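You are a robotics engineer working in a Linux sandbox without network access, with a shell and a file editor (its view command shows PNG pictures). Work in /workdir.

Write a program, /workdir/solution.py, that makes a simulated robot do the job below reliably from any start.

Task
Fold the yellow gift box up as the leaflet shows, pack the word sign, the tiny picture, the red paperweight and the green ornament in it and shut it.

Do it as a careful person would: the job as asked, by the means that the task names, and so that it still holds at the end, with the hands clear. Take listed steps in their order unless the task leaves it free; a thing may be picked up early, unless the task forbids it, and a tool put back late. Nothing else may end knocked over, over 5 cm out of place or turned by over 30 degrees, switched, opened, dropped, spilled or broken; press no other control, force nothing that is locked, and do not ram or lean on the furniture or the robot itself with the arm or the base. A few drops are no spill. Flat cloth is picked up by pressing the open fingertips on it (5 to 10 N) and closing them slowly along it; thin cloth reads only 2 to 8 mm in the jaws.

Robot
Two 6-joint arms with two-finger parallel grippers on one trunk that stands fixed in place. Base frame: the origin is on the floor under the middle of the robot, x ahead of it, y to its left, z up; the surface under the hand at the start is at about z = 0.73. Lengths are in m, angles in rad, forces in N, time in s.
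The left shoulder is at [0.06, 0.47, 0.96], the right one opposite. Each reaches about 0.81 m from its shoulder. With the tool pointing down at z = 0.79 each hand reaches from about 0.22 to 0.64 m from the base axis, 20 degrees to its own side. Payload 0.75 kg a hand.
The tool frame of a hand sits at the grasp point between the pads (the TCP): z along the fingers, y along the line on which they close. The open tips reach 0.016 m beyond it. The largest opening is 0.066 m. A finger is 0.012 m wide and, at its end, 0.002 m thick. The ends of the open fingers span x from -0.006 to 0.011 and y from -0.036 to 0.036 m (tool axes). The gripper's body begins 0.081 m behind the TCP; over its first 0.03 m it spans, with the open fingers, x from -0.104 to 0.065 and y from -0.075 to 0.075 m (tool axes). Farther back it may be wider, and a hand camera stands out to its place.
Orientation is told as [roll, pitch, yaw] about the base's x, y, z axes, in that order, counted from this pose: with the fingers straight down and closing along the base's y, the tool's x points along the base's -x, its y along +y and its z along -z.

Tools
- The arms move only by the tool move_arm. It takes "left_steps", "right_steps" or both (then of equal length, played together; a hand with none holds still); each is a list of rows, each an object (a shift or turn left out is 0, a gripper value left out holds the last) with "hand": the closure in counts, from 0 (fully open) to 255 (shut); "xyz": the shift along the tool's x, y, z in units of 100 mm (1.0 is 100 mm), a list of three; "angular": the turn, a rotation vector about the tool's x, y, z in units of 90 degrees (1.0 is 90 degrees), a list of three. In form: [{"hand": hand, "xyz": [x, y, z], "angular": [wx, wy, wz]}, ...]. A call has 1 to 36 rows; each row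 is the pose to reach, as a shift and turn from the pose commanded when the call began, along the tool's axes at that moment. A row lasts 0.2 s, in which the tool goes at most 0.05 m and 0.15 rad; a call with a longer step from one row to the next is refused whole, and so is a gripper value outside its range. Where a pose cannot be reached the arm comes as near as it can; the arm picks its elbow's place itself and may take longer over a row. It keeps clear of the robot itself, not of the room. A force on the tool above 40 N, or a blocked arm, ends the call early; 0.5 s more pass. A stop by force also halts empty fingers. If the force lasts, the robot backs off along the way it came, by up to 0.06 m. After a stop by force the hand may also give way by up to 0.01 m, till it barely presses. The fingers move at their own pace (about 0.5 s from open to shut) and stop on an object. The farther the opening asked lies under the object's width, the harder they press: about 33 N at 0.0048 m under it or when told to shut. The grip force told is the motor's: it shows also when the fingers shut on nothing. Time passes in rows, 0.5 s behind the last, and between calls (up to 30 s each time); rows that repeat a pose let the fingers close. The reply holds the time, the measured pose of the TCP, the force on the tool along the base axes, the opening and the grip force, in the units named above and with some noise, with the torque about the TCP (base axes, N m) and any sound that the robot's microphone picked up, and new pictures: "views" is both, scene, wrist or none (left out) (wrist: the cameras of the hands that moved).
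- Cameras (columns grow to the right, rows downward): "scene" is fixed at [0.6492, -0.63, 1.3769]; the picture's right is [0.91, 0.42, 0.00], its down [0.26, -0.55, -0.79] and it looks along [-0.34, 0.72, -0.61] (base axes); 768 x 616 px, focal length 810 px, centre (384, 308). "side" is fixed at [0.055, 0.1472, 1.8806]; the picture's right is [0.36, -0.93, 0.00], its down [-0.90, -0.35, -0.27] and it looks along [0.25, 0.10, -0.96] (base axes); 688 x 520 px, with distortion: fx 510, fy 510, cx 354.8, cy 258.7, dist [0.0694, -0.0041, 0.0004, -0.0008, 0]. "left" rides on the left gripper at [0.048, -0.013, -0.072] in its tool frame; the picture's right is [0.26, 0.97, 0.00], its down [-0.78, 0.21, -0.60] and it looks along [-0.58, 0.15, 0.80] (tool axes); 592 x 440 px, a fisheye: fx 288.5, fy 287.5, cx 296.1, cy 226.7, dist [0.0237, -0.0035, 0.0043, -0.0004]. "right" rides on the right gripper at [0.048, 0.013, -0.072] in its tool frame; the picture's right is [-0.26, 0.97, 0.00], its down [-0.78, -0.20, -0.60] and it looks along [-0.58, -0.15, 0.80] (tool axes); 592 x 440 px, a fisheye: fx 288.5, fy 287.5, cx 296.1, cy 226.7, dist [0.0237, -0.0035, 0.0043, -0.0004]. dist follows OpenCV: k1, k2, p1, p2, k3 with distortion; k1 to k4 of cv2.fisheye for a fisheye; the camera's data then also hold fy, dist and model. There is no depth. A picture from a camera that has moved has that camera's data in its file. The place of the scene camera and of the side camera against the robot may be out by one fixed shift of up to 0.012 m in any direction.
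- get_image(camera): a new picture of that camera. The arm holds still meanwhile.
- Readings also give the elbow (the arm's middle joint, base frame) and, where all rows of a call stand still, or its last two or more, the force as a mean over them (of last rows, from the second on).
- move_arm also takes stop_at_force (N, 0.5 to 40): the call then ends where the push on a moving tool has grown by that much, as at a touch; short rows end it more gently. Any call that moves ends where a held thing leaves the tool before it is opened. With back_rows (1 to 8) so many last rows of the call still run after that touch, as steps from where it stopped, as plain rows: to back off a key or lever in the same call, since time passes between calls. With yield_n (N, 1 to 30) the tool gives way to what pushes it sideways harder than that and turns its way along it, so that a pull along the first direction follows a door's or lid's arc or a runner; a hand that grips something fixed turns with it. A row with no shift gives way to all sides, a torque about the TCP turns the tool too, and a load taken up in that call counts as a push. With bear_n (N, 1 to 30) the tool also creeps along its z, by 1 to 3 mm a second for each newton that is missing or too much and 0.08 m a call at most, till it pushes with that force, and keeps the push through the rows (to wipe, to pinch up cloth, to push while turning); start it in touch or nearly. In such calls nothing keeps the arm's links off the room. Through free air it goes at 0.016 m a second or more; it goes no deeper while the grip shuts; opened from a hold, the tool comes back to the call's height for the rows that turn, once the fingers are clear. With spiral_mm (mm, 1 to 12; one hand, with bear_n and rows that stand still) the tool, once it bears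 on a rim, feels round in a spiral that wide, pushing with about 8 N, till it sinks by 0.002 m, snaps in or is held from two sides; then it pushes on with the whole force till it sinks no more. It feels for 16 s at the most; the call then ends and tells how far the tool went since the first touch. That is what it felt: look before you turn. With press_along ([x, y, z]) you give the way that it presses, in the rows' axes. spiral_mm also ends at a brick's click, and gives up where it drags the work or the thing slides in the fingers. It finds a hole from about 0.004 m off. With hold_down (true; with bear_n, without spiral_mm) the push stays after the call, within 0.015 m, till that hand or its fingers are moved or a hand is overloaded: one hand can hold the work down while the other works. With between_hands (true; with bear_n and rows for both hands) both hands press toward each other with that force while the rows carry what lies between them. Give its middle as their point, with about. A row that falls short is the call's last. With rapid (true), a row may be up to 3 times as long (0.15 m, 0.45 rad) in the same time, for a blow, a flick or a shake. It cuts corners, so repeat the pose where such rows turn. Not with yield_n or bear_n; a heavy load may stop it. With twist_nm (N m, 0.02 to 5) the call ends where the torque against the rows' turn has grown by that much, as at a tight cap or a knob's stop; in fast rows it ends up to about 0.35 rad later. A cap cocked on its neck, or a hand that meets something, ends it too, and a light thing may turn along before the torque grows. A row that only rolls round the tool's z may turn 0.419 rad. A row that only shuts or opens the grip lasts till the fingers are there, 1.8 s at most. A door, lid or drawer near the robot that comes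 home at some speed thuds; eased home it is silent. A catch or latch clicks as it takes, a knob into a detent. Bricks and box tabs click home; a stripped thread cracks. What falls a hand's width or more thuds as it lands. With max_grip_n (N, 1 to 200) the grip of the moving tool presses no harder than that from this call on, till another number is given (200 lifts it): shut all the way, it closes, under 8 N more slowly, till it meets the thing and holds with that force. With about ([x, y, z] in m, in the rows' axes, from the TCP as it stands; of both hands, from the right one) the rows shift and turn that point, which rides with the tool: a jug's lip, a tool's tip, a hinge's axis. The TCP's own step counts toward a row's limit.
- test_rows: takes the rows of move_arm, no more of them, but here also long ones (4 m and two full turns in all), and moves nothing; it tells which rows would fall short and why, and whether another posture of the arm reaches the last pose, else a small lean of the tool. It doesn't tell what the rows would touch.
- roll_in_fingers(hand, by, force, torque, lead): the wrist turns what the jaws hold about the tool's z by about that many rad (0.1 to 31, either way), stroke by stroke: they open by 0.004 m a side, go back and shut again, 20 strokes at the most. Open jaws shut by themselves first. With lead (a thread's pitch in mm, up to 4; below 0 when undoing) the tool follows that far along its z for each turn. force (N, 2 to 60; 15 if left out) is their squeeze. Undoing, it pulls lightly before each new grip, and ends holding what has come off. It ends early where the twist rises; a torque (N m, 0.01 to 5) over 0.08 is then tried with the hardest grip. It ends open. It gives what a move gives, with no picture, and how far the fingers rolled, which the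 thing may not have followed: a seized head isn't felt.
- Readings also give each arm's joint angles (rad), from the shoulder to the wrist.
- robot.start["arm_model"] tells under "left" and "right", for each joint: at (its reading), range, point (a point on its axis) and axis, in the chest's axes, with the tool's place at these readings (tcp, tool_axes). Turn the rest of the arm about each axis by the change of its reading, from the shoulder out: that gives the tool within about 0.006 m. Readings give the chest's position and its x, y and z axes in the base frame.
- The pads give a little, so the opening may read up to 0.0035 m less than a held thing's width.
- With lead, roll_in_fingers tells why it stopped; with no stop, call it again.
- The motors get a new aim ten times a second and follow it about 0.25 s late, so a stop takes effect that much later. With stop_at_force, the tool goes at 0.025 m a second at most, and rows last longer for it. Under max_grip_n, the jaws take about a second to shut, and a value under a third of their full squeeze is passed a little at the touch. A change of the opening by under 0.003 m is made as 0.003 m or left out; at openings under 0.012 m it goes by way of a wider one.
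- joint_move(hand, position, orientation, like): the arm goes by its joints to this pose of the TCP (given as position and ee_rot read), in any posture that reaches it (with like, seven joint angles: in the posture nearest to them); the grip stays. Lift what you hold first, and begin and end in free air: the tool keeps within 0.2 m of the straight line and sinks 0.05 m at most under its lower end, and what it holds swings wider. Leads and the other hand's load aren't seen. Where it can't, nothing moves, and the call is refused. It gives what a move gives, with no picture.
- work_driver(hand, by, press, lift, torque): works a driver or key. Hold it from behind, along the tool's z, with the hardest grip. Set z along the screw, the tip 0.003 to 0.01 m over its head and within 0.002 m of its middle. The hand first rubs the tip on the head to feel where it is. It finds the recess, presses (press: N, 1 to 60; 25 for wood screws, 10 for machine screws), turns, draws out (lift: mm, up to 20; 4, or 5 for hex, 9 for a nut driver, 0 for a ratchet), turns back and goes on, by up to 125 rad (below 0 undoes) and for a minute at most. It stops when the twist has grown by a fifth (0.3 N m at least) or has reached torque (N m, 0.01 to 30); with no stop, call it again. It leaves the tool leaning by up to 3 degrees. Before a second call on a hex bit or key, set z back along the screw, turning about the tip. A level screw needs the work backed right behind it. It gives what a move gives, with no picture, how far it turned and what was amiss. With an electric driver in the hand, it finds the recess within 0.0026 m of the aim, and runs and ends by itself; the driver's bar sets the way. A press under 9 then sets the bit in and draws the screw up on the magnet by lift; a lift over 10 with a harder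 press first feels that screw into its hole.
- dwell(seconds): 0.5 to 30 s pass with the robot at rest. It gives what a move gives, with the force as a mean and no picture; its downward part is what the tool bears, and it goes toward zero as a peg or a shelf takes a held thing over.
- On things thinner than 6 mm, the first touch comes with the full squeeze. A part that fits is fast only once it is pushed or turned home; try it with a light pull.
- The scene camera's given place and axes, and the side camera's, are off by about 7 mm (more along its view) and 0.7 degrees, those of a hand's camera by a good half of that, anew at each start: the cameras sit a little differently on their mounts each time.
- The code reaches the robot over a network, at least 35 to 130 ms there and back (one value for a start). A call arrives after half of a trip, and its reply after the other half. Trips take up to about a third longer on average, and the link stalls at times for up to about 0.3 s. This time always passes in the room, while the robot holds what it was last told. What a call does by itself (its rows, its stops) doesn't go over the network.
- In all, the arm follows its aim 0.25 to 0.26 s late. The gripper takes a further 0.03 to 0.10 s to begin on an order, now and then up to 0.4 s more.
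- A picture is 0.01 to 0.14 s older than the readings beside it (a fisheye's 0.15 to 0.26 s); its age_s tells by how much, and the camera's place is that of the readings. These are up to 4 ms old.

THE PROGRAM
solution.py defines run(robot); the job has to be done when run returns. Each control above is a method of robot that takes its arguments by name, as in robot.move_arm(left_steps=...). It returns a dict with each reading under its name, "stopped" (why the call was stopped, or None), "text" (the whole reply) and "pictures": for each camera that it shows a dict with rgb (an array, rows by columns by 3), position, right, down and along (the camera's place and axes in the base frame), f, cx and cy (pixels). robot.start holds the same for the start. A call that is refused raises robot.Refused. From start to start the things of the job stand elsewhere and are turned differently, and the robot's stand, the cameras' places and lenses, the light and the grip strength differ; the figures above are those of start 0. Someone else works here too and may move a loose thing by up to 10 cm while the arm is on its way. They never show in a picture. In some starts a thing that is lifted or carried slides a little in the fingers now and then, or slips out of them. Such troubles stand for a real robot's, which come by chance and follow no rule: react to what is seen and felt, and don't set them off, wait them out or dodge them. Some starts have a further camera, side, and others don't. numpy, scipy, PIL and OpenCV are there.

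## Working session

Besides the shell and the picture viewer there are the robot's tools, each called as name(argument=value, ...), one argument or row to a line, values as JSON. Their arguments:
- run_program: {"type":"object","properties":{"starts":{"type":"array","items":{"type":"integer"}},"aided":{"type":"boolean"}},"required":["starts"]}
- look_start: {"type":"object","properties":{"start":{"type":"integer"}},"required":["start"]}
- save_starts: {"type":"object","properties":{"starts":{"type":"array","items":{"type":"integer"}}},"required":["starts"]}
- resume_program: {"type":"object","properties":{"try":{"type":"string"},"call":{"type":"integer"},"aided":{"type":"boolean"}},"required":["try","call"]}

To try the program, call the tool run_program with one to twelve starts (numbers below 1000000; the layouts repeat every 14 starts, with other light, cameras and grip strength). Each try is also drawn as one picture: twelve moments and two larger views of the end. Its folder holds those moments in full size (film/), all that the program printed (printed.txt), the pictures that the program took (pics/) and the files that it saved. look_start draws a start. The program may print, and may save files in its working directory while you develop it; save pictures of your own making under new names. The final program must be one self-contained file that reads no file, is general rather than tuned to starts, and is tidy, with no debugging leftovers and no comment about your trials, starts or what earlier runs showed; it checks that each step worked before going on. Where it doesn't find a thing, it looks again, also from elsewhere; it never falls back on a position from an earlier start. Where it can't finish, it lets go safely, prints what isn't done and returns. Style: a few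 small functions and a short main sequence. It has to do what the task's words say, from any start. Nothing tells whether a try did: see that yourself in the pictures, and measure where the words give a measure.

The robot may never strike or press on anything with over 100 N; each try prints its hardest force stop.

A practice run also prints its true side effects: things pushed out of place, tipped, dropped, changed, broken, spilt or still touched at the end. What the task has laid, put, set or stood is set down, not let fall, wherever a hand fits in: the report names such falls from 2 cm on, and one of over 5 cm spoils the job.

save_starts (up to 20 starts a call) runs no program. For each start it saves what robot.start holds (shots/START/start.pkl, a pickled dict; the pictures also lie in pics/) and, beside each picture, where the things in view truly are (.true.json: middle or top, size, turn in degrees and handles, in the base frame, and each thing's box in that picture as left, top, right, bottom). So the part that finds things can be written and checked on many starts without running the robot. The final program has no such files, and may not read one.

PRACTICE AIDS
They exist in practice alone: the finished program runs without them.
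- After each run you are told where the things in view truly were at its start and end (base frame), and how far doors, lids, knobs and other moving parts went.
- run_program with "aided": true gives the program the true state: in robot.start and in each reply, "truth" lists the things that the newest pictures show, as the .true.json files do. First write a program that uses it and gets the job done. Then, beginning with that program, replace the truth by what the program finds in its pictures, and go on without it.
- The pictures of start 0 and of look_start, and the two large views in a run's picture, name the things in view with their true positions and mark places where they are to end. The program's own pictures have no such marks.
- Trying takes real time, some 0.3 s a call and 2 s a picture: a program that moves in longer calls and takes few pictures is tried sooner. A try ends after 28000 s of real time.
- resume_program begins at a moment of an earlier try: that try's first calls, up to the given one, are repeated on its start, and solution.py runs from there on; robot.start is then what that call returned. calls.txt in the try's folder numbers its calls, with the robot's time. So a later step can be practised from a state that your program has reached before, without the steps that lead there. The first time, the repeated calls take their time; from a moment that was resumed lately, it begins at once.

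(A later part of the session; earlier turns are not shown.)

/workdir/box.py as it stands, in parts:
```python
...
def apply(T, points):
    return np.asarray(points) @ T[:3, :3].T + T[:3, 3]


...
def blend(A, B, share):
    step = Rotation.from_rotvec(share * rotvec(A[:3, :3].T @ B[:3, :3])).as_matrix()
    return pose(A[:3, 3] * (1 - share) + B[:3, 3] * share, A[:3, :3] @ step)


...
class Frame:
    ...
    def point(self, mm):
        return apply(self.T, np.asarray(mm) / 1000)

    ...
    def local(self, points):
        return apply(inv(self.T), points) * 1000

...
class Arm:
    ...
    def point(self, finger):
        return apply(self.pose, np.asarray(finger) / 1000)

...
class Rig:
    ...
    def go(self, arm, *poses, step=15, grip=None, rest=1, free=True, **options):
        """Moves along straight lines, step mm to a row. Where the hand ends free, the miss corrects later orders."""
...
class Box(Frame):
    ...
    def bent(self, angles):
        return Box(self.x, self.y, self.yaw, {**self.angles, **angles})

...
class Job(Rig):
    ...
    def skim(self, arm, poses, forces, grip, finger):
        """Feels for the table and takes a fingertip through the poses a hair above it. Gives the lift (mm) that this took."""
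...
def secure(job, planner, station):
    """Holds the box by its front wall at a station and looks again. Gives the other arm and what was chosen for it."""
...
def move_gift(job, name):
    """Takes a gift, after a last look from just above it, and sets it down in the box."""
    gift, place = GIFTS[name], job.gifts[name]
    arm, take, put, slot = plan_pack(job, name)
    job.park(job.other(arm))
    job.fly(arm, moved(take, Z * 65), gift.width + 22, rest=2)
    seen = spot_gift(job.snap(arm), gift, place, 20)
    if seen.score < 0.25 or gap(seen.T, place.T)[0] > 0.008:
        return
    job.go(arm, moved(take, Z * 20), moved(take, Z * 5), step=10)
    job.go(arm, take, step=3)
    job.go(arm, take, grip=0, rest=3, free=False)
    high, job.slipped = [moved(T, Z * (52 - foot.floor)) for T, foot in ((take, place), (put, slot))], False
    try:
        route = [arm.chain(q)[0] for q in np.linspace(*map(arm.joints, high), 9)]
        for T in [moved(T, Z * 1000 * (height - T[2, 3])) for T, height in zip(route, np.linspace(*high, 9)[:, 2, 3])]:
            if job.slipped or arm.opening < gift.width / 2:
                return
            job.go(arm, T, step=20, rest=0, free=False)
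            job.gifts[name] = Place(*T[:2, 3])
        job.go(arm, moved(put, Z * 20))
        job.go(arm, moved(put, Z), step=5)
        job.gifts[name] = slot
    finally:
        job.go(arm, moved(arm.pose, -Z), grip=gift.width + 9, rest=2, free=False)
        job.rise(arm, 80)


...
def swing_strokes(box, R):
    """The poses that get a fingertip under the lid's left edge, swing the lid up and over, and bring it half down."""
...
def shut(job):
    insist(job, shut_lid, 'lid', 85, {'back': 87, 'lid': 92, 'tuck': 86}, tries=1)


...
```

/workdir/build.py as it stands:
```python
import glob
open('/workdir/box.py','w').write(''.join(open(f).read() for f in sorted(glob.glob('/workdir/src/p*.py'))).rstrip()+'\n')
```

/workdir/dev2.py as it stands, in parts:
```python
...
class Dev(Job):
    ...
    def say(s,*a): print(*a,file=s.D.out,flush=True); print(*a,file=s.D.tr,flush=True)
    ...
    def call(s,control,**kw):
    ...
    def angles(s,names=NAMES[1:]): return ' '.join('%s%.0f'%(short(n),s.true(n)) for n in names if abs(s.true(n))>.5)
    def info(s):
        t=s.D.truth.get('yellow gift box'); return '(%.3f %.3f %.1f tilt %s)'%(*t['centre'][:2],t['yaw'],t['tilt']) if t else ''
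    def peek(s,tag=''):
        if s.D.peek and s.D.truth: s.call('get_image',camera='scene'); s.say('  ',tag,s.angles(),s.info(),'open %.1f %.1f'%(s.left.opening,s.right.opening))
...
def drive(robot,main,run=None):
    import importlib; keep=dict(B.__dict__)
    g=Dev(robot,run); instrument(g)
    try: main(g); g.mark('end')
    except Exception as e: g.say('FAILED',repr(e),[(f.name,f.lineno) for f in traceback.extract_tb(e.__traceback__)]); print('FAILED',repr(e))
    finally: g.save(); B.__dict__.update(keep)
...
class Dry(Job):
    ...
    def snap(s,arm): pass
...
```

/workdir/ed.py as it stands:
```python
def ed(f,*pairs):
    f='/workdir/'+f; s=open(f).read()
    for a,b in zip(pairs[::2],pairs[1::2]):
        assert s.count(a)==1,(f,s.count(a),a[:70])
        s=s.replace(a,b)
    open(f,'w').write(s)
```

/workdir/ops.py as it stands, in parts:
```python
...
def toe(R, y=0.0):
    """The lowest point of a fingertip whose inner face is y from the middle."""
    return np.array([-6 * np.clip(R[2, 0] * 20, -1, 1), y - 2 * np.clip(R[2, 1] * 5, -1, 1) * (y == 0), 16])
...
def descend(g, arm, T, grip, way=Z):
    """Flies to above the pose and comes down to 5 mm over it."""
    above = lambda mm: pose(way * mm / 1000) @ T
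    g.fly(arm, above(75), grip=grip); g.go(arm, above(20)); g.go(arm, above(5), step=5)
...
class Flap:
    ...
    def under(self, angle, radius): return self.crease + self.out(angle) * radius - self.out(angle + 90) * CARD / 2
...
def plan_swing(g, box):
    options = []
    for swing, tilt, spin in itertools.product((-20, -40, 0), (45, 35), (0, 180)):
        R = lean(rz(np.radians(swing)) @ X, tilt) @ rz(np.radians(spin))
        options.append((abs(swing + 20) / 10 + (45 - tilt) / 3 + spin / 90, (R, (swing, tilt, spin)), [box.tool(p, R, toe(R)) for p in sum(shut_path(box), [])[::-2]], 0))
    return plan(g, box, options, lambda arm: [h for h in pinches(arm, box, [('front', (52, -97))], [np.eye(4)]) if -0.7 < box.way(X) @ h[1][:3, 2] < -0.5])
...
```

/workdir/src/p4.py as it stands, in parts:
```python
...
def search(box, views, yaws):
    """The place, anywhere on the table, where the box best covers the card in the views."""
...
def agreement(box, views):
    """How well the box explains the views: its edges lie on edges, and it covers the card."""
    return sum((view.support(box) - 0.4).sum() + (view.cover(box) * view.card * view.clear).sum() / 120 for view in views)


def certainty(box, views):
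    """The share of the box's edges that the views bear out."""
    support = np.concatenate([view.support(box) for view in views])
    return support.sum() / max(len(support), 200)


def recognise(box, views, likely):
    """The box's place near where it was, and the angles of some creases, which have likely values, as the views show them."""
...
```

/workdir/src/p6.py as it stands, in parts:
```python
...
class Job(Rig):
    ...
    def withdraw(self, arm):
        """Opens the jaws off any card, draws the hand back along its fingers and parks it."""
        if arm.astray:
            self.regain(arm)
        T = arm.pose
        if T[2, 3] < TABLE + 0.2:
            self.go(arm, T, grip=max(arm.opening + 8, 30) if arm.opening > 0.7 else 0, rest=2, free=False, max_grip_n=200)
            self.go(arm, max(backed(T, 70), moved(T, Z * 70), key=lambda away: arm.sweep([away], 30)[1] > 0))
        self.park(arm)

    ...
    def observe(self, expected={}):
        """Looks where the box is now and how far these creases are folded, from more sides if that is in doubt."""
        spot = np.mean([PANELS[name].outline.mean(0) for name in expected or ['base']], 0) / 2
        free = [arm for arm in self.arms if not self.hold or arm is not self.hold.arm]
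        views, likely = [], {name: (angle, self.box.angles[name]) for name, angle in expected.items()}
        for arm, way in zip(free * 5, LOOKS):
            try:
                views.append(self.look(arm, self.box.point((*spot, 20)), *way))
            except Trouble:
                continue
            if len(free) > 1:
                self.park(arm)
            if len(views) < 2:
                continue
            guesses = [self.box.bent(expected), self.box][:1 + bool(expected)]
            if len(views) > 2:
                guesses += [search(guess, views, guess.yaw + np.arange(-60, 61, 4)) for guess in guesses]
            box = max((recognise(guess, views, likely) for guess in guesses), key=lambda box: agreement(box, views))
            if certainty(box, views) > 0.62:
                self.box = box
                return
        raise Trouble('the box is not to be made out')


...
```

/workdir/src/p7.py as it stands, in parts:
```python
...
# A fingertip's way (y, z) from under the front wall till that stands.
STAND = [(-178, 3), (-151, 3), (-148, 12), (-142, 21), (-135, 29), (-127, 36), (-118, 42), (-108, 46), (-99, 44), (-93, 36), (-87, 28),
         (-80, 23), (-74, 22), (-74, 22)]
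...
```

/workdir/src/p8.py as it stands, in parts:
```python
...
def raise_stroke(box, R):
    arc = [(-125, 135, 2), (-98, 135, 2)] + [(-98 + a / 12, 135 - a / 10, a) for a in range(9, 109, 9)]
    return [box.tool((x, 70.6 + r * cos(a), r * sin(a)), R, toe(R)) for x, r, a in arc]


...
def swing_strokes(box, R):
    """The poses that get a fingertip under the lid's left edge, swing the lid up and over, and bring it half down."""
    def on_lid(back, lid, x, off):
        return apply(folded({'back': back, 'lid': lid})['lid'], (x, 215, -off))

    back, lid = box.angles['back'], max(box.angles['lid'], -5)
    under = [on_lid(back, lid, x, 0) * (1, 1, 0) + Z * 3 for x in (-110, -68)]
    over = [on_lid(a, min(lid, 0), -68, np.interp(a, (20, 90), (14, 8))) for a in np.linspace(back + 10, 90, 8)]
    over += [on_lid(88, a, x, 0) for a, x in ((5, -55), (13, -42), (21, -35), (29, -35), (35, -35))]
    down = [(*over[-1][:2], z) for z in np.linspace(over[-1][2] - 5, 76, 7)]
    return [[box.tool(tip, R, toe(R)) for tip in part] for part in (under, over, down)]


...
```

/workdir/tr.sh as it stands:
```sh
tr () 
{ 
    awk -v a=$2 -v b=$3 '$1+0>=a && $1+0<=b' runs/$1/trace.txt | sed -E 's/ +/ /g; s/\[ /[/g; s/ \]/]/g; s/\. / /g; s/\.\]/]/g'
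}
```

View /workdir/pics/m.png

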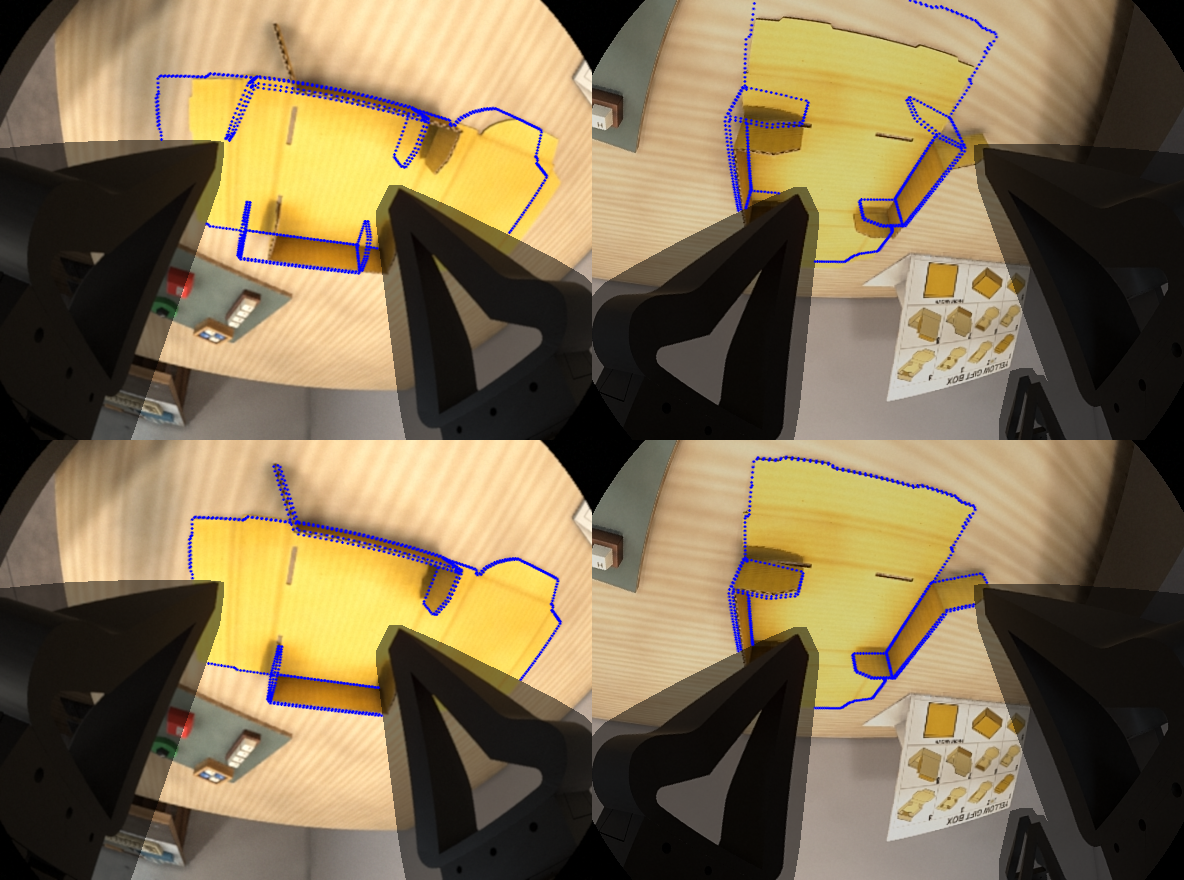

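```bash
cd /workdir; export OMP_NUM_THREADS=1; python3 - <<'E'
from ed import ed
ed('src/p6.py','''            guesses = [self.box.bent(expected), self.box][:1 + bool(expected)]
            if len(views) > 2:
                guesses += [search(guess, views, guess.yaw + np.arange(-60, 61, 4)) for guess in guesses]
            box = max((recognise(guess, views, likely) for guess in guesses), key=lambda box: agreement(box, views))
''','''            guesses = [self.box.bent(expected), self.box][:1 + bool(expected)]
            found = [recognise(guess, views, likely) for guess in guesses]
            if max(certainty(box, views) for box in found) < 0.75:
                found += [recognise(search(guess, views, guess.yaw + np.arange(-60, 61, 4)), views, likely) for guess in guesses]
            box = max(found, key=lambda box: agreement(box, views))
''', ", rest=2, free=False, max_grip_n=200)", ", rest=2, free=False)")
E
python3 build.py; . ./tr.sh; tr 079_start5 853 860; cat exp2.py | head -40
```

```text
854 l r36 [-117.4 186.3 90.4] F [1 1 2] o 0.0 g 25.4 miss [-8.9 -22.9 9.1]
855 l r6 [-109.5 209 80.4] F [-1 -1 3] o 0.0 g 25.4 miss [-2.7 -0.5 -1.8]
856 l r7 [-106.8 213.2 26.8] F [-5 -3 5] o 0.0 g 25.3 miss [-0.1 3.6 -0.4]
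857 l r5 [-106.3 210 12.9] F [-5 -3 5] o 0.0 g 25.9 miss [0.5 0.5 0.7]
858 l r9 [-95.3 213.6 7.7] F [0 1 1] o 0.0 g 0.1 miss [-30.5 4.2 0.5]
859 l r5 [-95 214.2 7.6] F [-9 -3 12] o 0.0 g 0.2 miss [0.3 0.6 -0.1]
860 l r8 [-131.7 244.9 56.3] F [5 5 -7] o 0.0 g 0.1 miss [1.2 -0.8 -1]
from dev2 import *
NEW=[(-140, 42, 60, 12, 0, 0), (-122, 50, 60, 12, 0, 0), (-106, 57, 60, 12, 1, 0), (-90, 62, 60, 12, 2, 0), (-76, 64, 60, 12, 3, 0),
     (-65, 63, 60, 12, 4, 1), (-57, 59, 60, 12, 4, 3), (-51, 53, 60, 12, 4, 5), (-48, 46, 54, 12, 2, 7), (-47, 39, 44, 14, 0, 8),
     (-47, 34, 36, 16, 0, 8), (-44, 30, 36, 14, 0, 7), (-41, 25, 36, 10, 0, 6), (-41, 19, 36, 6, 0, 5), (-40, 13, 36, 2, 0, 4), (-40, 8, 36, 0, 0, 4)]
AGAIN=[(-62,62,66,28,0,0),(-50,58,66,28,0,0),(-32,56,66,28,2,0),(-15,55,66,28,4,0),(-27,49,52,28,4,0),(-38,43,40,26,3,3),(-46,37,32,22,2,7)]+NEW[10:]
def show(job,arm,tag):
    g=job.D.reply['right_grasp_force']; job.call('get_image',camera='scene'); job.say(tag,job.angles(('front','top','inner')),job.info(),'o %.1f g %.1f'%(arm.opening,g),job.box.local(arm.point(fingertip(arm.pose[:3,:3],job.box.way(Y),arm.opening))).round(),job.heard)
def latch(job,rows,x,flip,hold=8,loud=True,rocks=(12,-2,12,-2)):
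    arm=job.right; B.ROLL=rows; box, poses, job.heard = job.box, roll_stroke(job.box, x, flip), ''
    job.descend(arm, poses[0], rows[0][2])
    for i,(T, (y, z, arm.grip, _, push, press)) in enumerate(zip(poses, rows)):
        job.work(arm, [T], [box.way(Y * push - Z * press)])
        if loud and (i>=5 or rows is AGAIN): show(job,arm,str(rows[i]))
        if z==34: job.wait(hold)
    arm.grip = 0
    job.work(arm, [squeezing(box, x, flip, y, 0) for y in (-59, -61, -62, -62)], [0 * Z] * 4); show(job,arm,'sq')
    for tilt in rocks:
        if 'click' not in job.heard:
            job.work(arm, [squeezing(box, x, flip, -65, tilt)] * 3, [0 * Z] * 3); show(job,arm,'tilt %d'%tilt)
    job.work(arm, [squeezing(box, x, flip, -66, 0)] * 3, [0 * Z] * 3)
    job.go(arm, arm.pose, grip=OPEN, rest=4, free=False); show(job,arm,'open')
    job.rise(arm, 60); show(job,arm,'off')
```

```bash
cd /workdir; grep -n "def swing" -A28 *.py | grep -v "^box.py" | cut -c1-220 | head -60
```

```text
--
ops.py:325:def swing_lid(g, box):
ops.py-326-    arm, (R, _), other, T, _ = plan_swing(g, box)
ops.py-327-    park(g, arm); clamp(g, other, T); bear(g, other, [T] * 3, [-Z * f for f in (4, 8, 12)], TIP)
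ops.py-328-    box = locate(g, box, ['back', 'lid'], (0, 120, 30), height=.22)
ops.py-329-    under, swing, down = ([box.tool(p, R, toe(R)) for p in part] for part in shut_path(box))
ops.py-330-    descend(g, arm, under[0], 255); g.go(arm, *under, step=6, free=False); g.go(arm, *swing[:8], free=False, rest=0)
ops.py-331-    g.go(arm, *swing[8:11], step=8, free=False); g.wait(8); g.go(arm, *swing[9:2:-1], free=False, rest=0); g.go(arm, swing[3] @ pose(-Z * 0.07)); park(g, arm); unclamp(g, other); park(g, other)
ops.py-332-    box.angles.update(back=52, lid=10); return locate(g, box, ['back', 'lid'], (0, 60, 60), height=.24)
ops.py-333-def plan_lower(g, box):
ops.py-334-    on = lambda b, l, off=0: apply(folded({'back': b, 'lid': l})['lid'], (-10, 182, -off)); b, l = box.angles['back'], box.angles['lid']
ops.py-335-    path = [on(b, l, 35), on(b, l, 8)] + [on(a, l) for a in np.linspace(b + 5, 90, 4)] + [on(90, a) for a in np.linspace(l + 8, 64, 7)]; options = []; blocks = []
ops.py-336-    for tilt, swing, spin in itertools.product((45, 52), (0, 25, 45), (0, 180)):
ops.py-337-        R = lean(rz(np.radians(swing)) @ -Y, tilt) @ rz(np.radians(spin)); poses = [box.tool(p, R, toe(R)) for p in path]
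ops.py-338-        options.append((swing / 10 + (tilt - 45) / 3 + spin / 90, (poses, (tilt, swing, spin)), poses[::3], 0))
ops.py-339-    for tilt, cant, spin in itertools.product((35, 28), (0, 20), (0, 180)):
ops.py-340-        R = ry(np.radians(cant)) @ lean(Y, tilt) @ rz(np.radians(spin)); T = box.tool((-5, -78, 26), R); P, room = sweep(g.right, [T, pose(box.way(-Y * 0.015)) @ T @ pose(-Z * 0.07)], 50)
ops.py-341-        if room > 3: blocks.append((min(room, 25) - cant / 10 - (35 - tilt) / 3, T, TIP, P[:len(P) // 2], (tilt, cant, spin)))
ops.py-342-    return plan(g, box, options, lambda arm: sorted(blocks, key=lambda h: -h[0]) if arm is g.right else [])
ops.py-343-def lower_lid(g, box):
ops.py-344-    arm, (poses, _), other, T, _ = plan_lower(g, box); clear = pose(box.way(-Y * 0.015)) @ T; park(g, arm)
ops.py-345-    descend(g, other, clear, counts(50), -T[:3, 2]); g.go(other, clear, T, step=5, free=False)
ops.py-346-    descend(g, arm, poses[0], 255, -poses[0][:3, 2]); g.go(arm, *poses[:6], step=10, free=False); print(g.see(), g.info()); g.go(arm, *poses[6:], step=8, free=False); print(g.see(), g.info())
ops.py-347-    g.go(other, clear, clear @ pose(-Z * 0.07)); print(g.see(), g.info()); box.angles.update(back=89, lid=62); return box
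ops.py-348-def plan_tuck(g, box):
ops.py-349-    options = []; backs = []
ops.py-350-    for x, tilt, cant in itertools.product((20, 35), (6, 9), (0, 10, 20)):
ops.py-351-        R = lean(Y, tilt, X) @ ry(np.radians(cant)); at = lambda y, z, R=R, x=x: box.tool((x, y, z), R, (0, -33 * np.sign(R[1, 1]), 16))
ops.py-352-        options.append((x / 15 + tilt - 6 + cant / 5, (at, x, (x, tilt, cant)), [at(-84, 90), at(-84, 56), at(-55, 56), at(-62, 42), at(-35, 42)], 66))
ops.py-353-    for tilt, swing, spin in itertools.product((35, 45), (0, 30, 50), (0, 180)):
--
pack.py:40:def swing_lid2(g, box):
pack.py-41-    arm, (R, _), other, T, _ = plan_swing(g, box)
pack.py-42-    park(g, arm); clamp(g, other, T); bear(g, other, [T] * 3, [-Z * f for f in (4, 8, 12)], TIP)
pack.py-43-    box = locate(g, box, ['back', 'lid'], (0, 120, 30), height=.22)
pack.py-44-    under, swing, down = ([box.tool(p, R, toe(R)) for p in part] for part in shut_path(box))
pack.py-45-    descend(g, arm, under[0], 255); g.go(arm, *under, step=6, free=False); g.go(arm, *swing[:8], free=False, rest=0)
pack.py-46-    g.go(arm, *swing[8:], step=8, free=False); g.wait(10); print(g.see(), g.info())
pack.py-47-    g.go(other, T, step=3, free=False); g.go(other, T, grip=counts(20), rest=3, free=False); print(g.see(), g.info()); g.go(other, T @ pose(-Z * 0.02), pose(box.way(X * 0.06 + Z * 0.03)) @ T @ pose(-Z * 0.04))
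pack.py-48-    g.go(arm, *down, step=8, free=False); print(g.see(), g.info()); box.angles.update(back=89, lid=62); return box
pack.py-49-
pack.py-50-class Strut:
pack.py-51-    """A fingertip that keeps its place along one direction by pushing as hard as that takes."""
pack.py-52-    def __init__(self, arm, point, way, most=14): self.arm, self.point, self.way, self.most, self.force = arm, np.array(point), way, most, 0.0
pack.py-53-    def orders(self, T, extra=0, rows=3):
pack.py-54-        self.T = T; return self.arm.orders([T] * rows, [self.way * self.force + extra] * rows, self.point)
pack.py-55-    def learn(self):
pack.py-56-        _, P, A = chain(self.arm.name, self.arm.q); p = self.point / 1000; lever = np.cross(A, apply(self.arm.pose, p) - P) @ self.way
pack.py-57-        self.lag = (apply(self.T, p) - apply(self.arm.pose, p)) @ self.way
pack.py-58-        self.force = np.clip(self.force + 0.8 * self.lag / (lever ** 2 / STIFFNESS).sum(), 0, self.most)
pack.py-59-def tuck_in(g, box):
pack.py-60-    arm, (at, x, _), other, R, _ = plan_tuck(g, box); tip = (0, -33 * np.sign(at(0, 0)[:3, 1] @ box.way(Y)), 16)
pack.py-61-    def tell_(t=''): g.see(arm.name); g.see(); print(t, g.angles(), g.info(), box.place(arm, tip).round(), box.place(other, toe(R)).round())
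pack.py-62-    g.fly(arm, at(-84, 140), grip=0, rest=2)
pack.py-63-    if g.robot: box = track(box, [snap(g, arm)], ['lid']); assert box.share>.6; print('seen',box.x,box.y,np.degrees(box.yaw),box.angles['lid'],box.share,g.info(),g.angles())
pack.py-64-    arm, (at, x, _), other, R, _ = plan_tuck(g, box)
pack.py-65-    g.go(arm, at(-84, 95)); g.go(arm, at(-84, 66), step=5, free=False); rise(g, other)
pack.py-66-    back = lambda y: box.tool((x, y, 28), R, toe(R)); descend(g, other, back(92), 255); g.go(other, back(92), back(75), step=5, free=False); tell_('backed'); g.mark('backed')
pack.py-67-    push, stay = Strut(arm, tip, box.way(Y)), Strut(other, toe(R), box.way(-Y))
pack.py-68-    def both(y, z, press):
```

```bash
cd /workdir; grep -n "def shut_path" -A12 ops.py | cut -c1-260; cat > solution.py <<'E'
import sys; sys.path.insert(0,'/workdir')
from dev2 import *
def main(job):
    arm, R = secure(job, lambda box: plan_swing(job, box), 'pack')
    box, (under, over, down) = job.box, swing_strokes(job.box, R)
    job.say(R.round(2), [box.local(apply(T,toe(R)/1000)).round() for T in under+over[:3]])
    job.descend(arm, under[0], 0)
    for t in np.linspace(0,1,9):
        job.go(arm, blend(*under,t), step=6, free=False); job.peek(str(box.local(arm.point(toe(R))).round(1))+' F%.0f'%arm.force)
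        if arm.force>25: break
    job.snap(arm); job.call('get_image',camera='side') if 'side' in job.robot.start['pictures'] else 0
def run(robot): drive(robot,main,'079_start5')
E
```

```text
313:def shut_path(box):
314-    """Where the fingertip goes to get under the lid's left edge, swing the lid up and over, and press it down."""
315-    back, lid = box.angles['back'], max(box.angles['lid'], -5); on = lambda b, l, x, off: apply(folded({'back': b, 'lid': l})['lid'], (x, 215, -off))
316-    under = [on(back, lid, x, 0) * (1, 1, 0) + Z * 3 for x in (-110, -68)]
317-    swing = [on(b, min(lid, 0), -68, np.interp(b, (20, 90), (14, 8))) for b in np.linspace(back + 10, 90, 8)] + [on(88, l, x, 0) for l, x in ((5, -55), (13, -42), (21, -35), (29, -35), (35, -35))]
318-    return under, swing, [swing[-1] * (1, 1, 0) + Z * z for z in np.linspace(swing[-1][2] - 5, 76, 7)]
319-def plan_swing(g, box):
320-    options = []
321-    for swing, tilt, spin in itertools.product((-20, -40, 0), (45, 35), (0, 180)):
322-        R = lean(rz(np.radians(swing)) @ X, tilt) @ rz(np.radians(spin))
323-        options.append((abs(swing + 20) / 10 + (45 - tilt) / 3 + spin / 90, (R, (swing, tilt, spin)), [box.tool(p, R, toe(R)) for p in sum(shut_path(box), [])[::-2]], 0))
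324-    return plan(g, box, options, lambda arm: [h for h in pinches(arm, box, [('front', (52, -97))], [np.eye(4)]) if -0.7 < box.way(X) @ h[1][:3, 2] < -0.5])
325-def swing_lid(g, box):
```

resume_program(
  try="runs/079_start5",
  call=843,
  aided=true,
)

```text
start 5: the program ran to its end; ended at 2559 s after 33 calls; force stops 1, the hardest at 44 N; side effects: gift box front is still touched; gift box inner is still touched; gift box lid is still touched; picture: runs/085_start5/film.png
truly, at the start (base frame, m): yellow gift box middle [0.329, -0.023, 0.731], turned -89.0 degrees; word sign middle [0.449, -0.223, 0.75], turned -79.0 degrees; yellow gift box inside top [0.331, -0.023, 0.733], turned -89.0 degrees; tiny picture middle [0.452, -0.325, 0.748], turned -93.0 degrees; red paperweight middle [0.349, -0.226, 0.751], turned -71.0 degrees; green ornament middle [0.357, -0.321, 0.75], turned -105.0 degrees; yellow gift box back wall middle [0.419, -0.021, 0.731], turned to -0.0 degrees (shut 90.0, open 0.0); yellow gift box left side middle [0.326, 0.082, 0.731], turned to 0.0 degrees (shut 90.0, open 0.0); yellow gift box left back ear middle [0.416, 0.084, 0.731], turned to 0.0 degrees (shut 90.0, open 0.0); yellow gift box front wall middle [0.239, -0.026, 0.731], turned to -0.0 degrees (shut 90.0, open 0.0); yellow gift box left front ear middle [0.235, 0.079, 0.731], turned to 0.0 degrees (shut 90.0, open 0.0); yellow gift box right side middle [0.332, -0.128, 0.731], turned to 0.0 degrees (shut 90.0, open 0.0); yellow gift box wall top middle [0.216, -0.026, 0.731], turned to -0.0 degrees (shut 90.0, open 0.0); yellow gift box right back ear middle [0.421, -0.126, 0.731], turned to 0.0 degrees (shut 90.0, open 0.0); yellow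 gift box lid middle [0.504, -0.019, 0.731], turned to -0.0 degrees (shut 90.0, open 0.0); yellow gift box inner wall middle [0.193, -0.027, 0.731], turned to -0.0 degrees (shut 90.0, open 0.0)
truly, at the end (base frame, m): yellow gift box middle [0.318, 0.081, 0.731], turned -44.0 degrees; word sign middle [0.28, 0.069, 0.744], turned -43.0 degrees; yellow gift box inside top [0.319, 0.082, 0.733], turned -44.0 degrees; tiny picture middle [0.322, 0.115, 0.742], turned 137.0 degrees; red paperweight middle [0.338, 0.031, 0.745], turned 48.0 degrees; green ornament middle [0.366, 0.08, 0.744], turned 13.0 degrees; yellow gift box right front ear middle [0.316, -0.01, 0.751], turned to 89.5 degrees (shut 90.0, open 0.0); yellow gift box left lid wing middle [0.379, 0.26, 0.767], turned to 97.8 degrees (shut 90.0, open 0.0); yellow gift box wall top middle [0.271, 0.032, 0.771], turned to 78.8 degrees (shut 90.0, open 0.0); yellow gift box inner wall middle [0.273, 0.034, 0.753], turned to 101.7 degrees (shut 90.0, open 0.0); yellow gift box front wall middle [0.269, 0.03, 0.751], turned to 89.7 degrees (shut 90.0, open 0.0); yellow gift box right side middle [0.38, 0.022, 0.751], turned to 90.0 degrees (shut 90.0, open 0.0); yellow gift box lid flap middle [0.482, 0.253, 0.782], turned to 71.7 degrees (shut 90.0, open 0.0); yellow gift box lid middle [0.437, 0.206, 0.752], turned to 5.0 degrees (shut 90.0, open 0.0); yellow gift box left front ear middle [0.227, 0.075, 0.751], turned to 89.5 degrees (shut 90.0, open 0.0); yellow gift box right back ear middle [0.411, 0.087, 0.751], turned to 86.5 degrees (shut 90.0, open 0.0)
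truly, parts that move: yellow gift box back wall turns from 90 (shut) to 0 (open) degrees: -0 at the start, -0.5 to 47.1 on the way, 8.2 at the end; yellow gift box left side turns from 90 (shut) to 0 (open) degrees: 0 at the start, -0.6 to 159.1 on the way, 89.4 at the end; yellow gift box left back ear turns from 90 (shut) to 0 (open) degrees: 0 at the start, -74.3 to 166.8 on the way, 99.4 at the end; yellow gift box front wall turns from 90 (shut) to 0 (open) degrees: -0 at the start, -0 to 91.7 on the way, 89.7 at the end; yellow gift box left front ear turns from 90 (shut) to 0 (open) degrees: 0 at the start, -74.4 to 142.5 on the way, 89.5 at the end; yellow gift box right side turns from 90 (shut) to 0 (open) degrees: 0 at the start, 0 to 158.7 on the way, 90 at the end; yellow gift box wall top turns from 90 (shut) to 0 (open) degrees: -0 at the start, -5.4 to 97.7 on the way, 78.8 at the end; yellow gift box right back ear turns from 90 (shut) to 0 (open) degrees: 0 at the start, -72.8 to 161.3 on the way, 86.5 at the end
```

```bash
cd /workdir; cat runs/085_start5/log.txt | cut -c1-250; . ./tr.sh; tr 085_start5 857 880; ls runs/085_start5/pics | tail -4
```

```text
restored 63 2509.7 2509.7 swing_lid 
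  settle 24 left [ 0.5 -0.5 -0.7]x-1 hold [ 52. -67.] [-0.6  0.  -0.8]
  seen 0.313 0.079 -42.8 (0.315 0.081 -42.0 tilt 0) BW 9/8 LID 4/5 RBE 98/86 views 2 cert 0.82 call 853
[[-0.54  0.64  0.54]
 [ 0.45  0.77 -0.45]
 [-0.71 -0.   -0.71]] [array([-110.,  212.,    3.]), array([-68., 212.,   3.]), array([-68., 212.,  33.]), array([-68., 204.,  58.]), array([-68., 191.,  82.])]
   [-110.   212.3    3.4] F9 FW90 WT79 IW102 BW8 LID5 TK72 LS89 LFE90 LBE99 LW98 RS90 RFE90 RBE86 RW103 (0.315 0.081 -42.0 tilt 0) open 0.0 8.5
   [-107.6  213.4    3.5] F16 FW90 WT79 IW102 BW8 LID5 TK72 LS89 LFE90 LBE99 LW98 RS90 RFE90 RBE86 RW103 (0.315 0.081 -42.0 tilt 0) open 0.0 8.5
   [-103.6  215.1    3.3] F18 FW90 WT79 IW102 BW8 LID5 TK72 LS89 LFE90 LBE99 LW98 RS90 RFE90 RBE86 RW103 (0.315 0.081 -42.0 tilt 0) open 0.0 8.5
   [-97.8 216.9   3.4] F17 FW90 WT79 IW102 BW8 LID5 TK72 LS89 LFE90 LBE99 LW98 RS90 RFE90 RBE86 RW103 (0.315 0.081 -42.0 tilt 0) open 0.0 8.5
   [-92.8 218.1   3.4] F18 FW90 WT79 IW102 BW8 LID5 TK72 LS89 LFE90 LBE99 LW98 RS90 RFE90 RBE86 RW103 (0.315 0.081 -42.0 tilt 0) open 0.0 8.5
   [-88.2 219.2   3.6] F22 FW90 WT79 IW102 BW8 LID5 TK72 LS89 LFE90 LBE99 LW98 RS90 RFE90 RBE86 RW103 (0.315 0.081 -42.0 tilt 0) open 0.0 8.5
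   [-82.7 217.4   3.2] F16 FW90 WT79 IW102 BW8 LID5 TK72 LS89 LFE90 LBE99 LW98 RS90 RFE90 RBE86 RW103 (0.316 0.081 -42.0 tilt 0) open 0.0 8.5
   [-78.2 218.9   3.4] F19 FW90 WT79 IW102 BW8 LID5 TK72 LS89 LFE90 LBE99 LW98 RS90 RFE90 RBE86 RW103 (0.317 0.081 -43.0 tilt 0) open 0.0 8.5
   [-76.  219.7   3.3] F27 FW90 WT79 IW102 BW8 LID5 TK72 LS89 LFE90 LBE99 LW98 RS90 RFE90 RBE86 RW103 (0.318 0.081 -44.0 tilt 0) open 0.0 8.5
== end: call 876, 2558 s, real 58 (moves 43 pics 10)
857 l r4 [-106.3 209.1 11.8] F [-5 -3 5] o 0.0 g 24.7 miss [0.5 -0.3 -0.4]
858 l r2 [-106.8 209.6 7.6] F [-5 -5 6] o 0.0 g 25.4 miss [0 0.2 0.4]
860 l r2 [-104.4 210.7 7.7] F [-11 -4 11] o 0.0 g 25.3 miss [-2.8 1.3 0.5]
862 l r3 [-100.3 212.4 7.5] F [-13 -3 13] o 0.0 g 25.0 miss [-4.1 3 0.3]
864 l r3 [-94.5 214.3 7.6] F [-12 -1 12] o 0.0 g 26.2 miss [-3.5 4.8 0.4]
866 l r3 [-89.4 215.5 7.6] F [-13 -3 13] o 0.0 g 25.4 miss [-3.7 6 0.4]
868 l r3 [-84.8 216.6 7.8] F [-16 -0 16] o 0.0 g 25.4 miss [-4.4 7 0.6]
870 l r3 [-79.4 214.7 7.4] F [-12 -2 10] o 0.0 g 25.0 miss [-4.2 5.2 0.2]
872 l r3 [-74.9 216.3 7.6] F [-14 -2 12] o 0.0 g 25.0 miss [-4.9 6.8 0.4]
874 l r4 [-72.7 217.1 7.5] F [-19 -2 18] o 0.0 g 25.5 miss [-8 7.6 0.3]
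945_scene.json
945_scene.png
946_left.json
946_left.png
```

```bash
cd /workdir; python3 - <<'E'
from ed import ed
ed('src/p8.py',"""    under = [on_lid(back, lid, x, 0) * (1, 1, 0) + Z * 3 for x in (-110, -68)]
    over = [on_lid(a, min(lid, 0), -68, np.interp(a, (20, 90), (14, 8))) for a in np.linspace(back + 10, 90, 8)]
""","""    under = [on_lid(back, lid, x, 0) * (1, 1, 0) for x in (-110, -101, -93, -86, -81)]
    over = [on_lid(a, min(lid, 0), np.interp(a, (20, 60), (-78, -68)), np.interp(a, (20, 90), (14, 8))) for a in np.linspace(back + 8, 90, 8)]
""","""    job.descend(arm, under[0], 0)
    job.go(arm, *under, step=6, free=False)
""","""    job.skim(arm, under, [0 * Z] * len(under), 0, toe(R))
""","arc = [(-125, 135, 2), (-98, 135, 2)]","arc = [(-125, 135, 3.5), (-98, 135, 3.5)]")
ed('src/p7.py',"STAND = [(-178, 3), (-151, 3), (-148, 12),","STAND = [(-178, 7), (-151, 7), (-148, 13),")
E
python3 build.py; cat > solution.py <<'E'
import sys; sys.path.insert(0,'/workdir')
from dev2 import *
def main(job):
    play=job.play
    def p(orders,**k):
        play(orders,**k)
        if job.D.n>868: job.call('get_image',camera='scene'); job.say(job.D.n,job.angles(('back','lid','tuck','left wing','right wing','right back ear')),job.info())
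    Dev.play,old=(lambda s,o,**k:(old(s,o,**k),s.D.n>868 and (s.call('get_image',camera='scene'),s.say(s.D.n,s.angles(('back','lid','tuck','left wing','right wing','right back ear')),s.info())))),Dev.play
    try: B.shut(job)
    finally: Dev.play=old
    job.peek('end')
def run(robot): drive(robot,main,'079_start5')
E
```

```text
(no output)
```

resume_program(
  try="runs/079_start5",
  call=843,
  aided=true,
)

```text
start 5: the program ran to its end; ended at 2718 s after 131 calls; force stops 0; side effects: none; picture: runs/086_start5/film.png
truly, at the start (base frame, m): yellow gift box middle [0.329, -0.023, 0.731], turned -89.0 degrees; word sign middle [0.449, -0.223, 0.75], turned -79.0 degrees; yellow gift box inside top [0.331, -0.023, 0.733], turned -89.0 degrees; tiny picture middle [0.452, -0.325, 0.748], turned -93.0 degrees; red paperweight middle [0.349, -0.226, 0.751], turned -71.0 degrees; green ornament middle [0.357, -0.321, 0.75], turned -105.0 degrees; yellow gift box back wall middle [0.419, -0.021, 0.731], turned to -0.0 degrees (shut 90.0, open 0.0); yellow gift box left side middle [0.326, 0.082, 0.731], turned to 0.0 degrees (shut 90.0, open 0.0); yellow gift box left back ear middle [0.416, 0.084, 0.731], turned to 0.0 degrees (shut 90.0, open 0.0); yellow gift box front wall middle [0.239, -0.026, 0.731], turned to -0.0 degrees (shut 90.0, open 0.0); yellow gift box left front ear middle [0.235, 0.079, 0.731], turned to 0.0 degrees (shut 90.0, open 0.0); yellow gift box right side middle [0.332, -0.128, 0.731], turned to 0.0 degrees (shut 90.0, open 0.0); yellow gift box wall top middle [0.216, -0.026, 0.731], turned to -0.0 degrees (shut 90.0, open 0.0); yellow gift box right back ear middle [0.421, -0.126, 0.731], turned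 to 0.0 degrees (shut 90.0, open 0.0); yellow gift box lid middle [0.504, -0.019, 0.731], turned to -0.0 degrees (shut 90.0, open 0.0); yellow gift box inner wall middle [0.193, -0.027, 0.731], turned to -0.0 degrees (shut 90.0, open 0.0)
truly, at the end (base frame, m): yellow gift box middle [0.312, 0.069, 0.731], turned -45.0 degrees; word sign middle [0.276, 0.06, 0.744], turned -45.0 degrees; yellow gift box inside top [0.313, 0.07, 0.733], turned -45.0 degrees; tiny picture middle [0.32, 0.105, 0.742], turned 134.0 degrees; red paperweight middle [0.331, 0.02, 0.745], turned 47.0 degrees; green ornament middle [0.362, 0.068, 0.744], turned 11.0 degrees; yellow gift box left lid wing middle [0.301, 0.17, 0.825], turned to 97.7 degrees (shut 90.0, open 0.0); yellow gift box lid flap middle [0.345, 0.101, 0.89], turned to 72.2 degrees (shut 90.0, open 0.0); yellow gift box lid middle [0.367, 0.124, 0.826], turned to 52.4 degrees (shut 90.0, open 0.0); gift board middle [0.402, -0.267, 0.734], turned -85.0 degrees; yellow gift box left back ear middle [0.315, 0.161, 0.751], turned to 90.0 degrees (shut 90.0, open 0.0); yellow gift box left side middle [0.252, 0.13, 0.751], turned to 89.4 degrees (shut 90.0, open 0.0); yellow gift box back wall middle [0.371, 0.127, 0.747], turned to 52.3 degrees (shut 90.0, open 0.0); yellow gift box right lid wing middle [0.412, 0.058, 0.825], turned to 103.0 degrees (shut 90.0, open 0.0); yellow gift box left front ear middle [0.221, 0.066, 0.751], turned to 89.5 degrees (shut 90.0, open 0.0); yellow gift box right back ear middle [0.404, 0.071, 0.751], turned to 90.7 degrees (shut 90.0, open 0.0)
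truly, parts that move: yellow gift box back wall turns from 90 (shut) to 0 (open) degrees: -0 at the start, -0 to 90.9 on the way, 52.3 at the end; yellow gift box left side turns from 90 (shut) to 0 (open) degrees: 0 at the start, 0 to 89.4 on the way, 89.4 at the end; yellow gift box left back ear turns from 90 (shut) to 0 (open) degrees: 0 at the start, 0 to 99.4 on the way, 90 at the end; yellow gift box front wall turns from 90 (shut) to 0 (open) degrees: -0 at the start, -0 to 90.6 on the way, 89.4 at the end; yellow gift box left front ear turns from 90 (shut) to 0 (open) degrees: 0 at the start, 0 to 89.5 on the way, 89.5 at the end; yellow gift box right side turns from 90 (shut) to 0 (open) degrees: 0 at the start, 0 to 90 on the way, 90 at the end; yellow gift box wall top turns from 90 (shut) to 0 (open) degrees: -0 at the start, -0 to 78.9 on the way, 78.9 at the end; yellow gift box right back ear turns from 90 (shut) to 0 (open) degrees: 0 at the start, 0 to 96.1 on the way, 90.7 at the end
FAILED Trouble('the crease of the lid is not folded')
```

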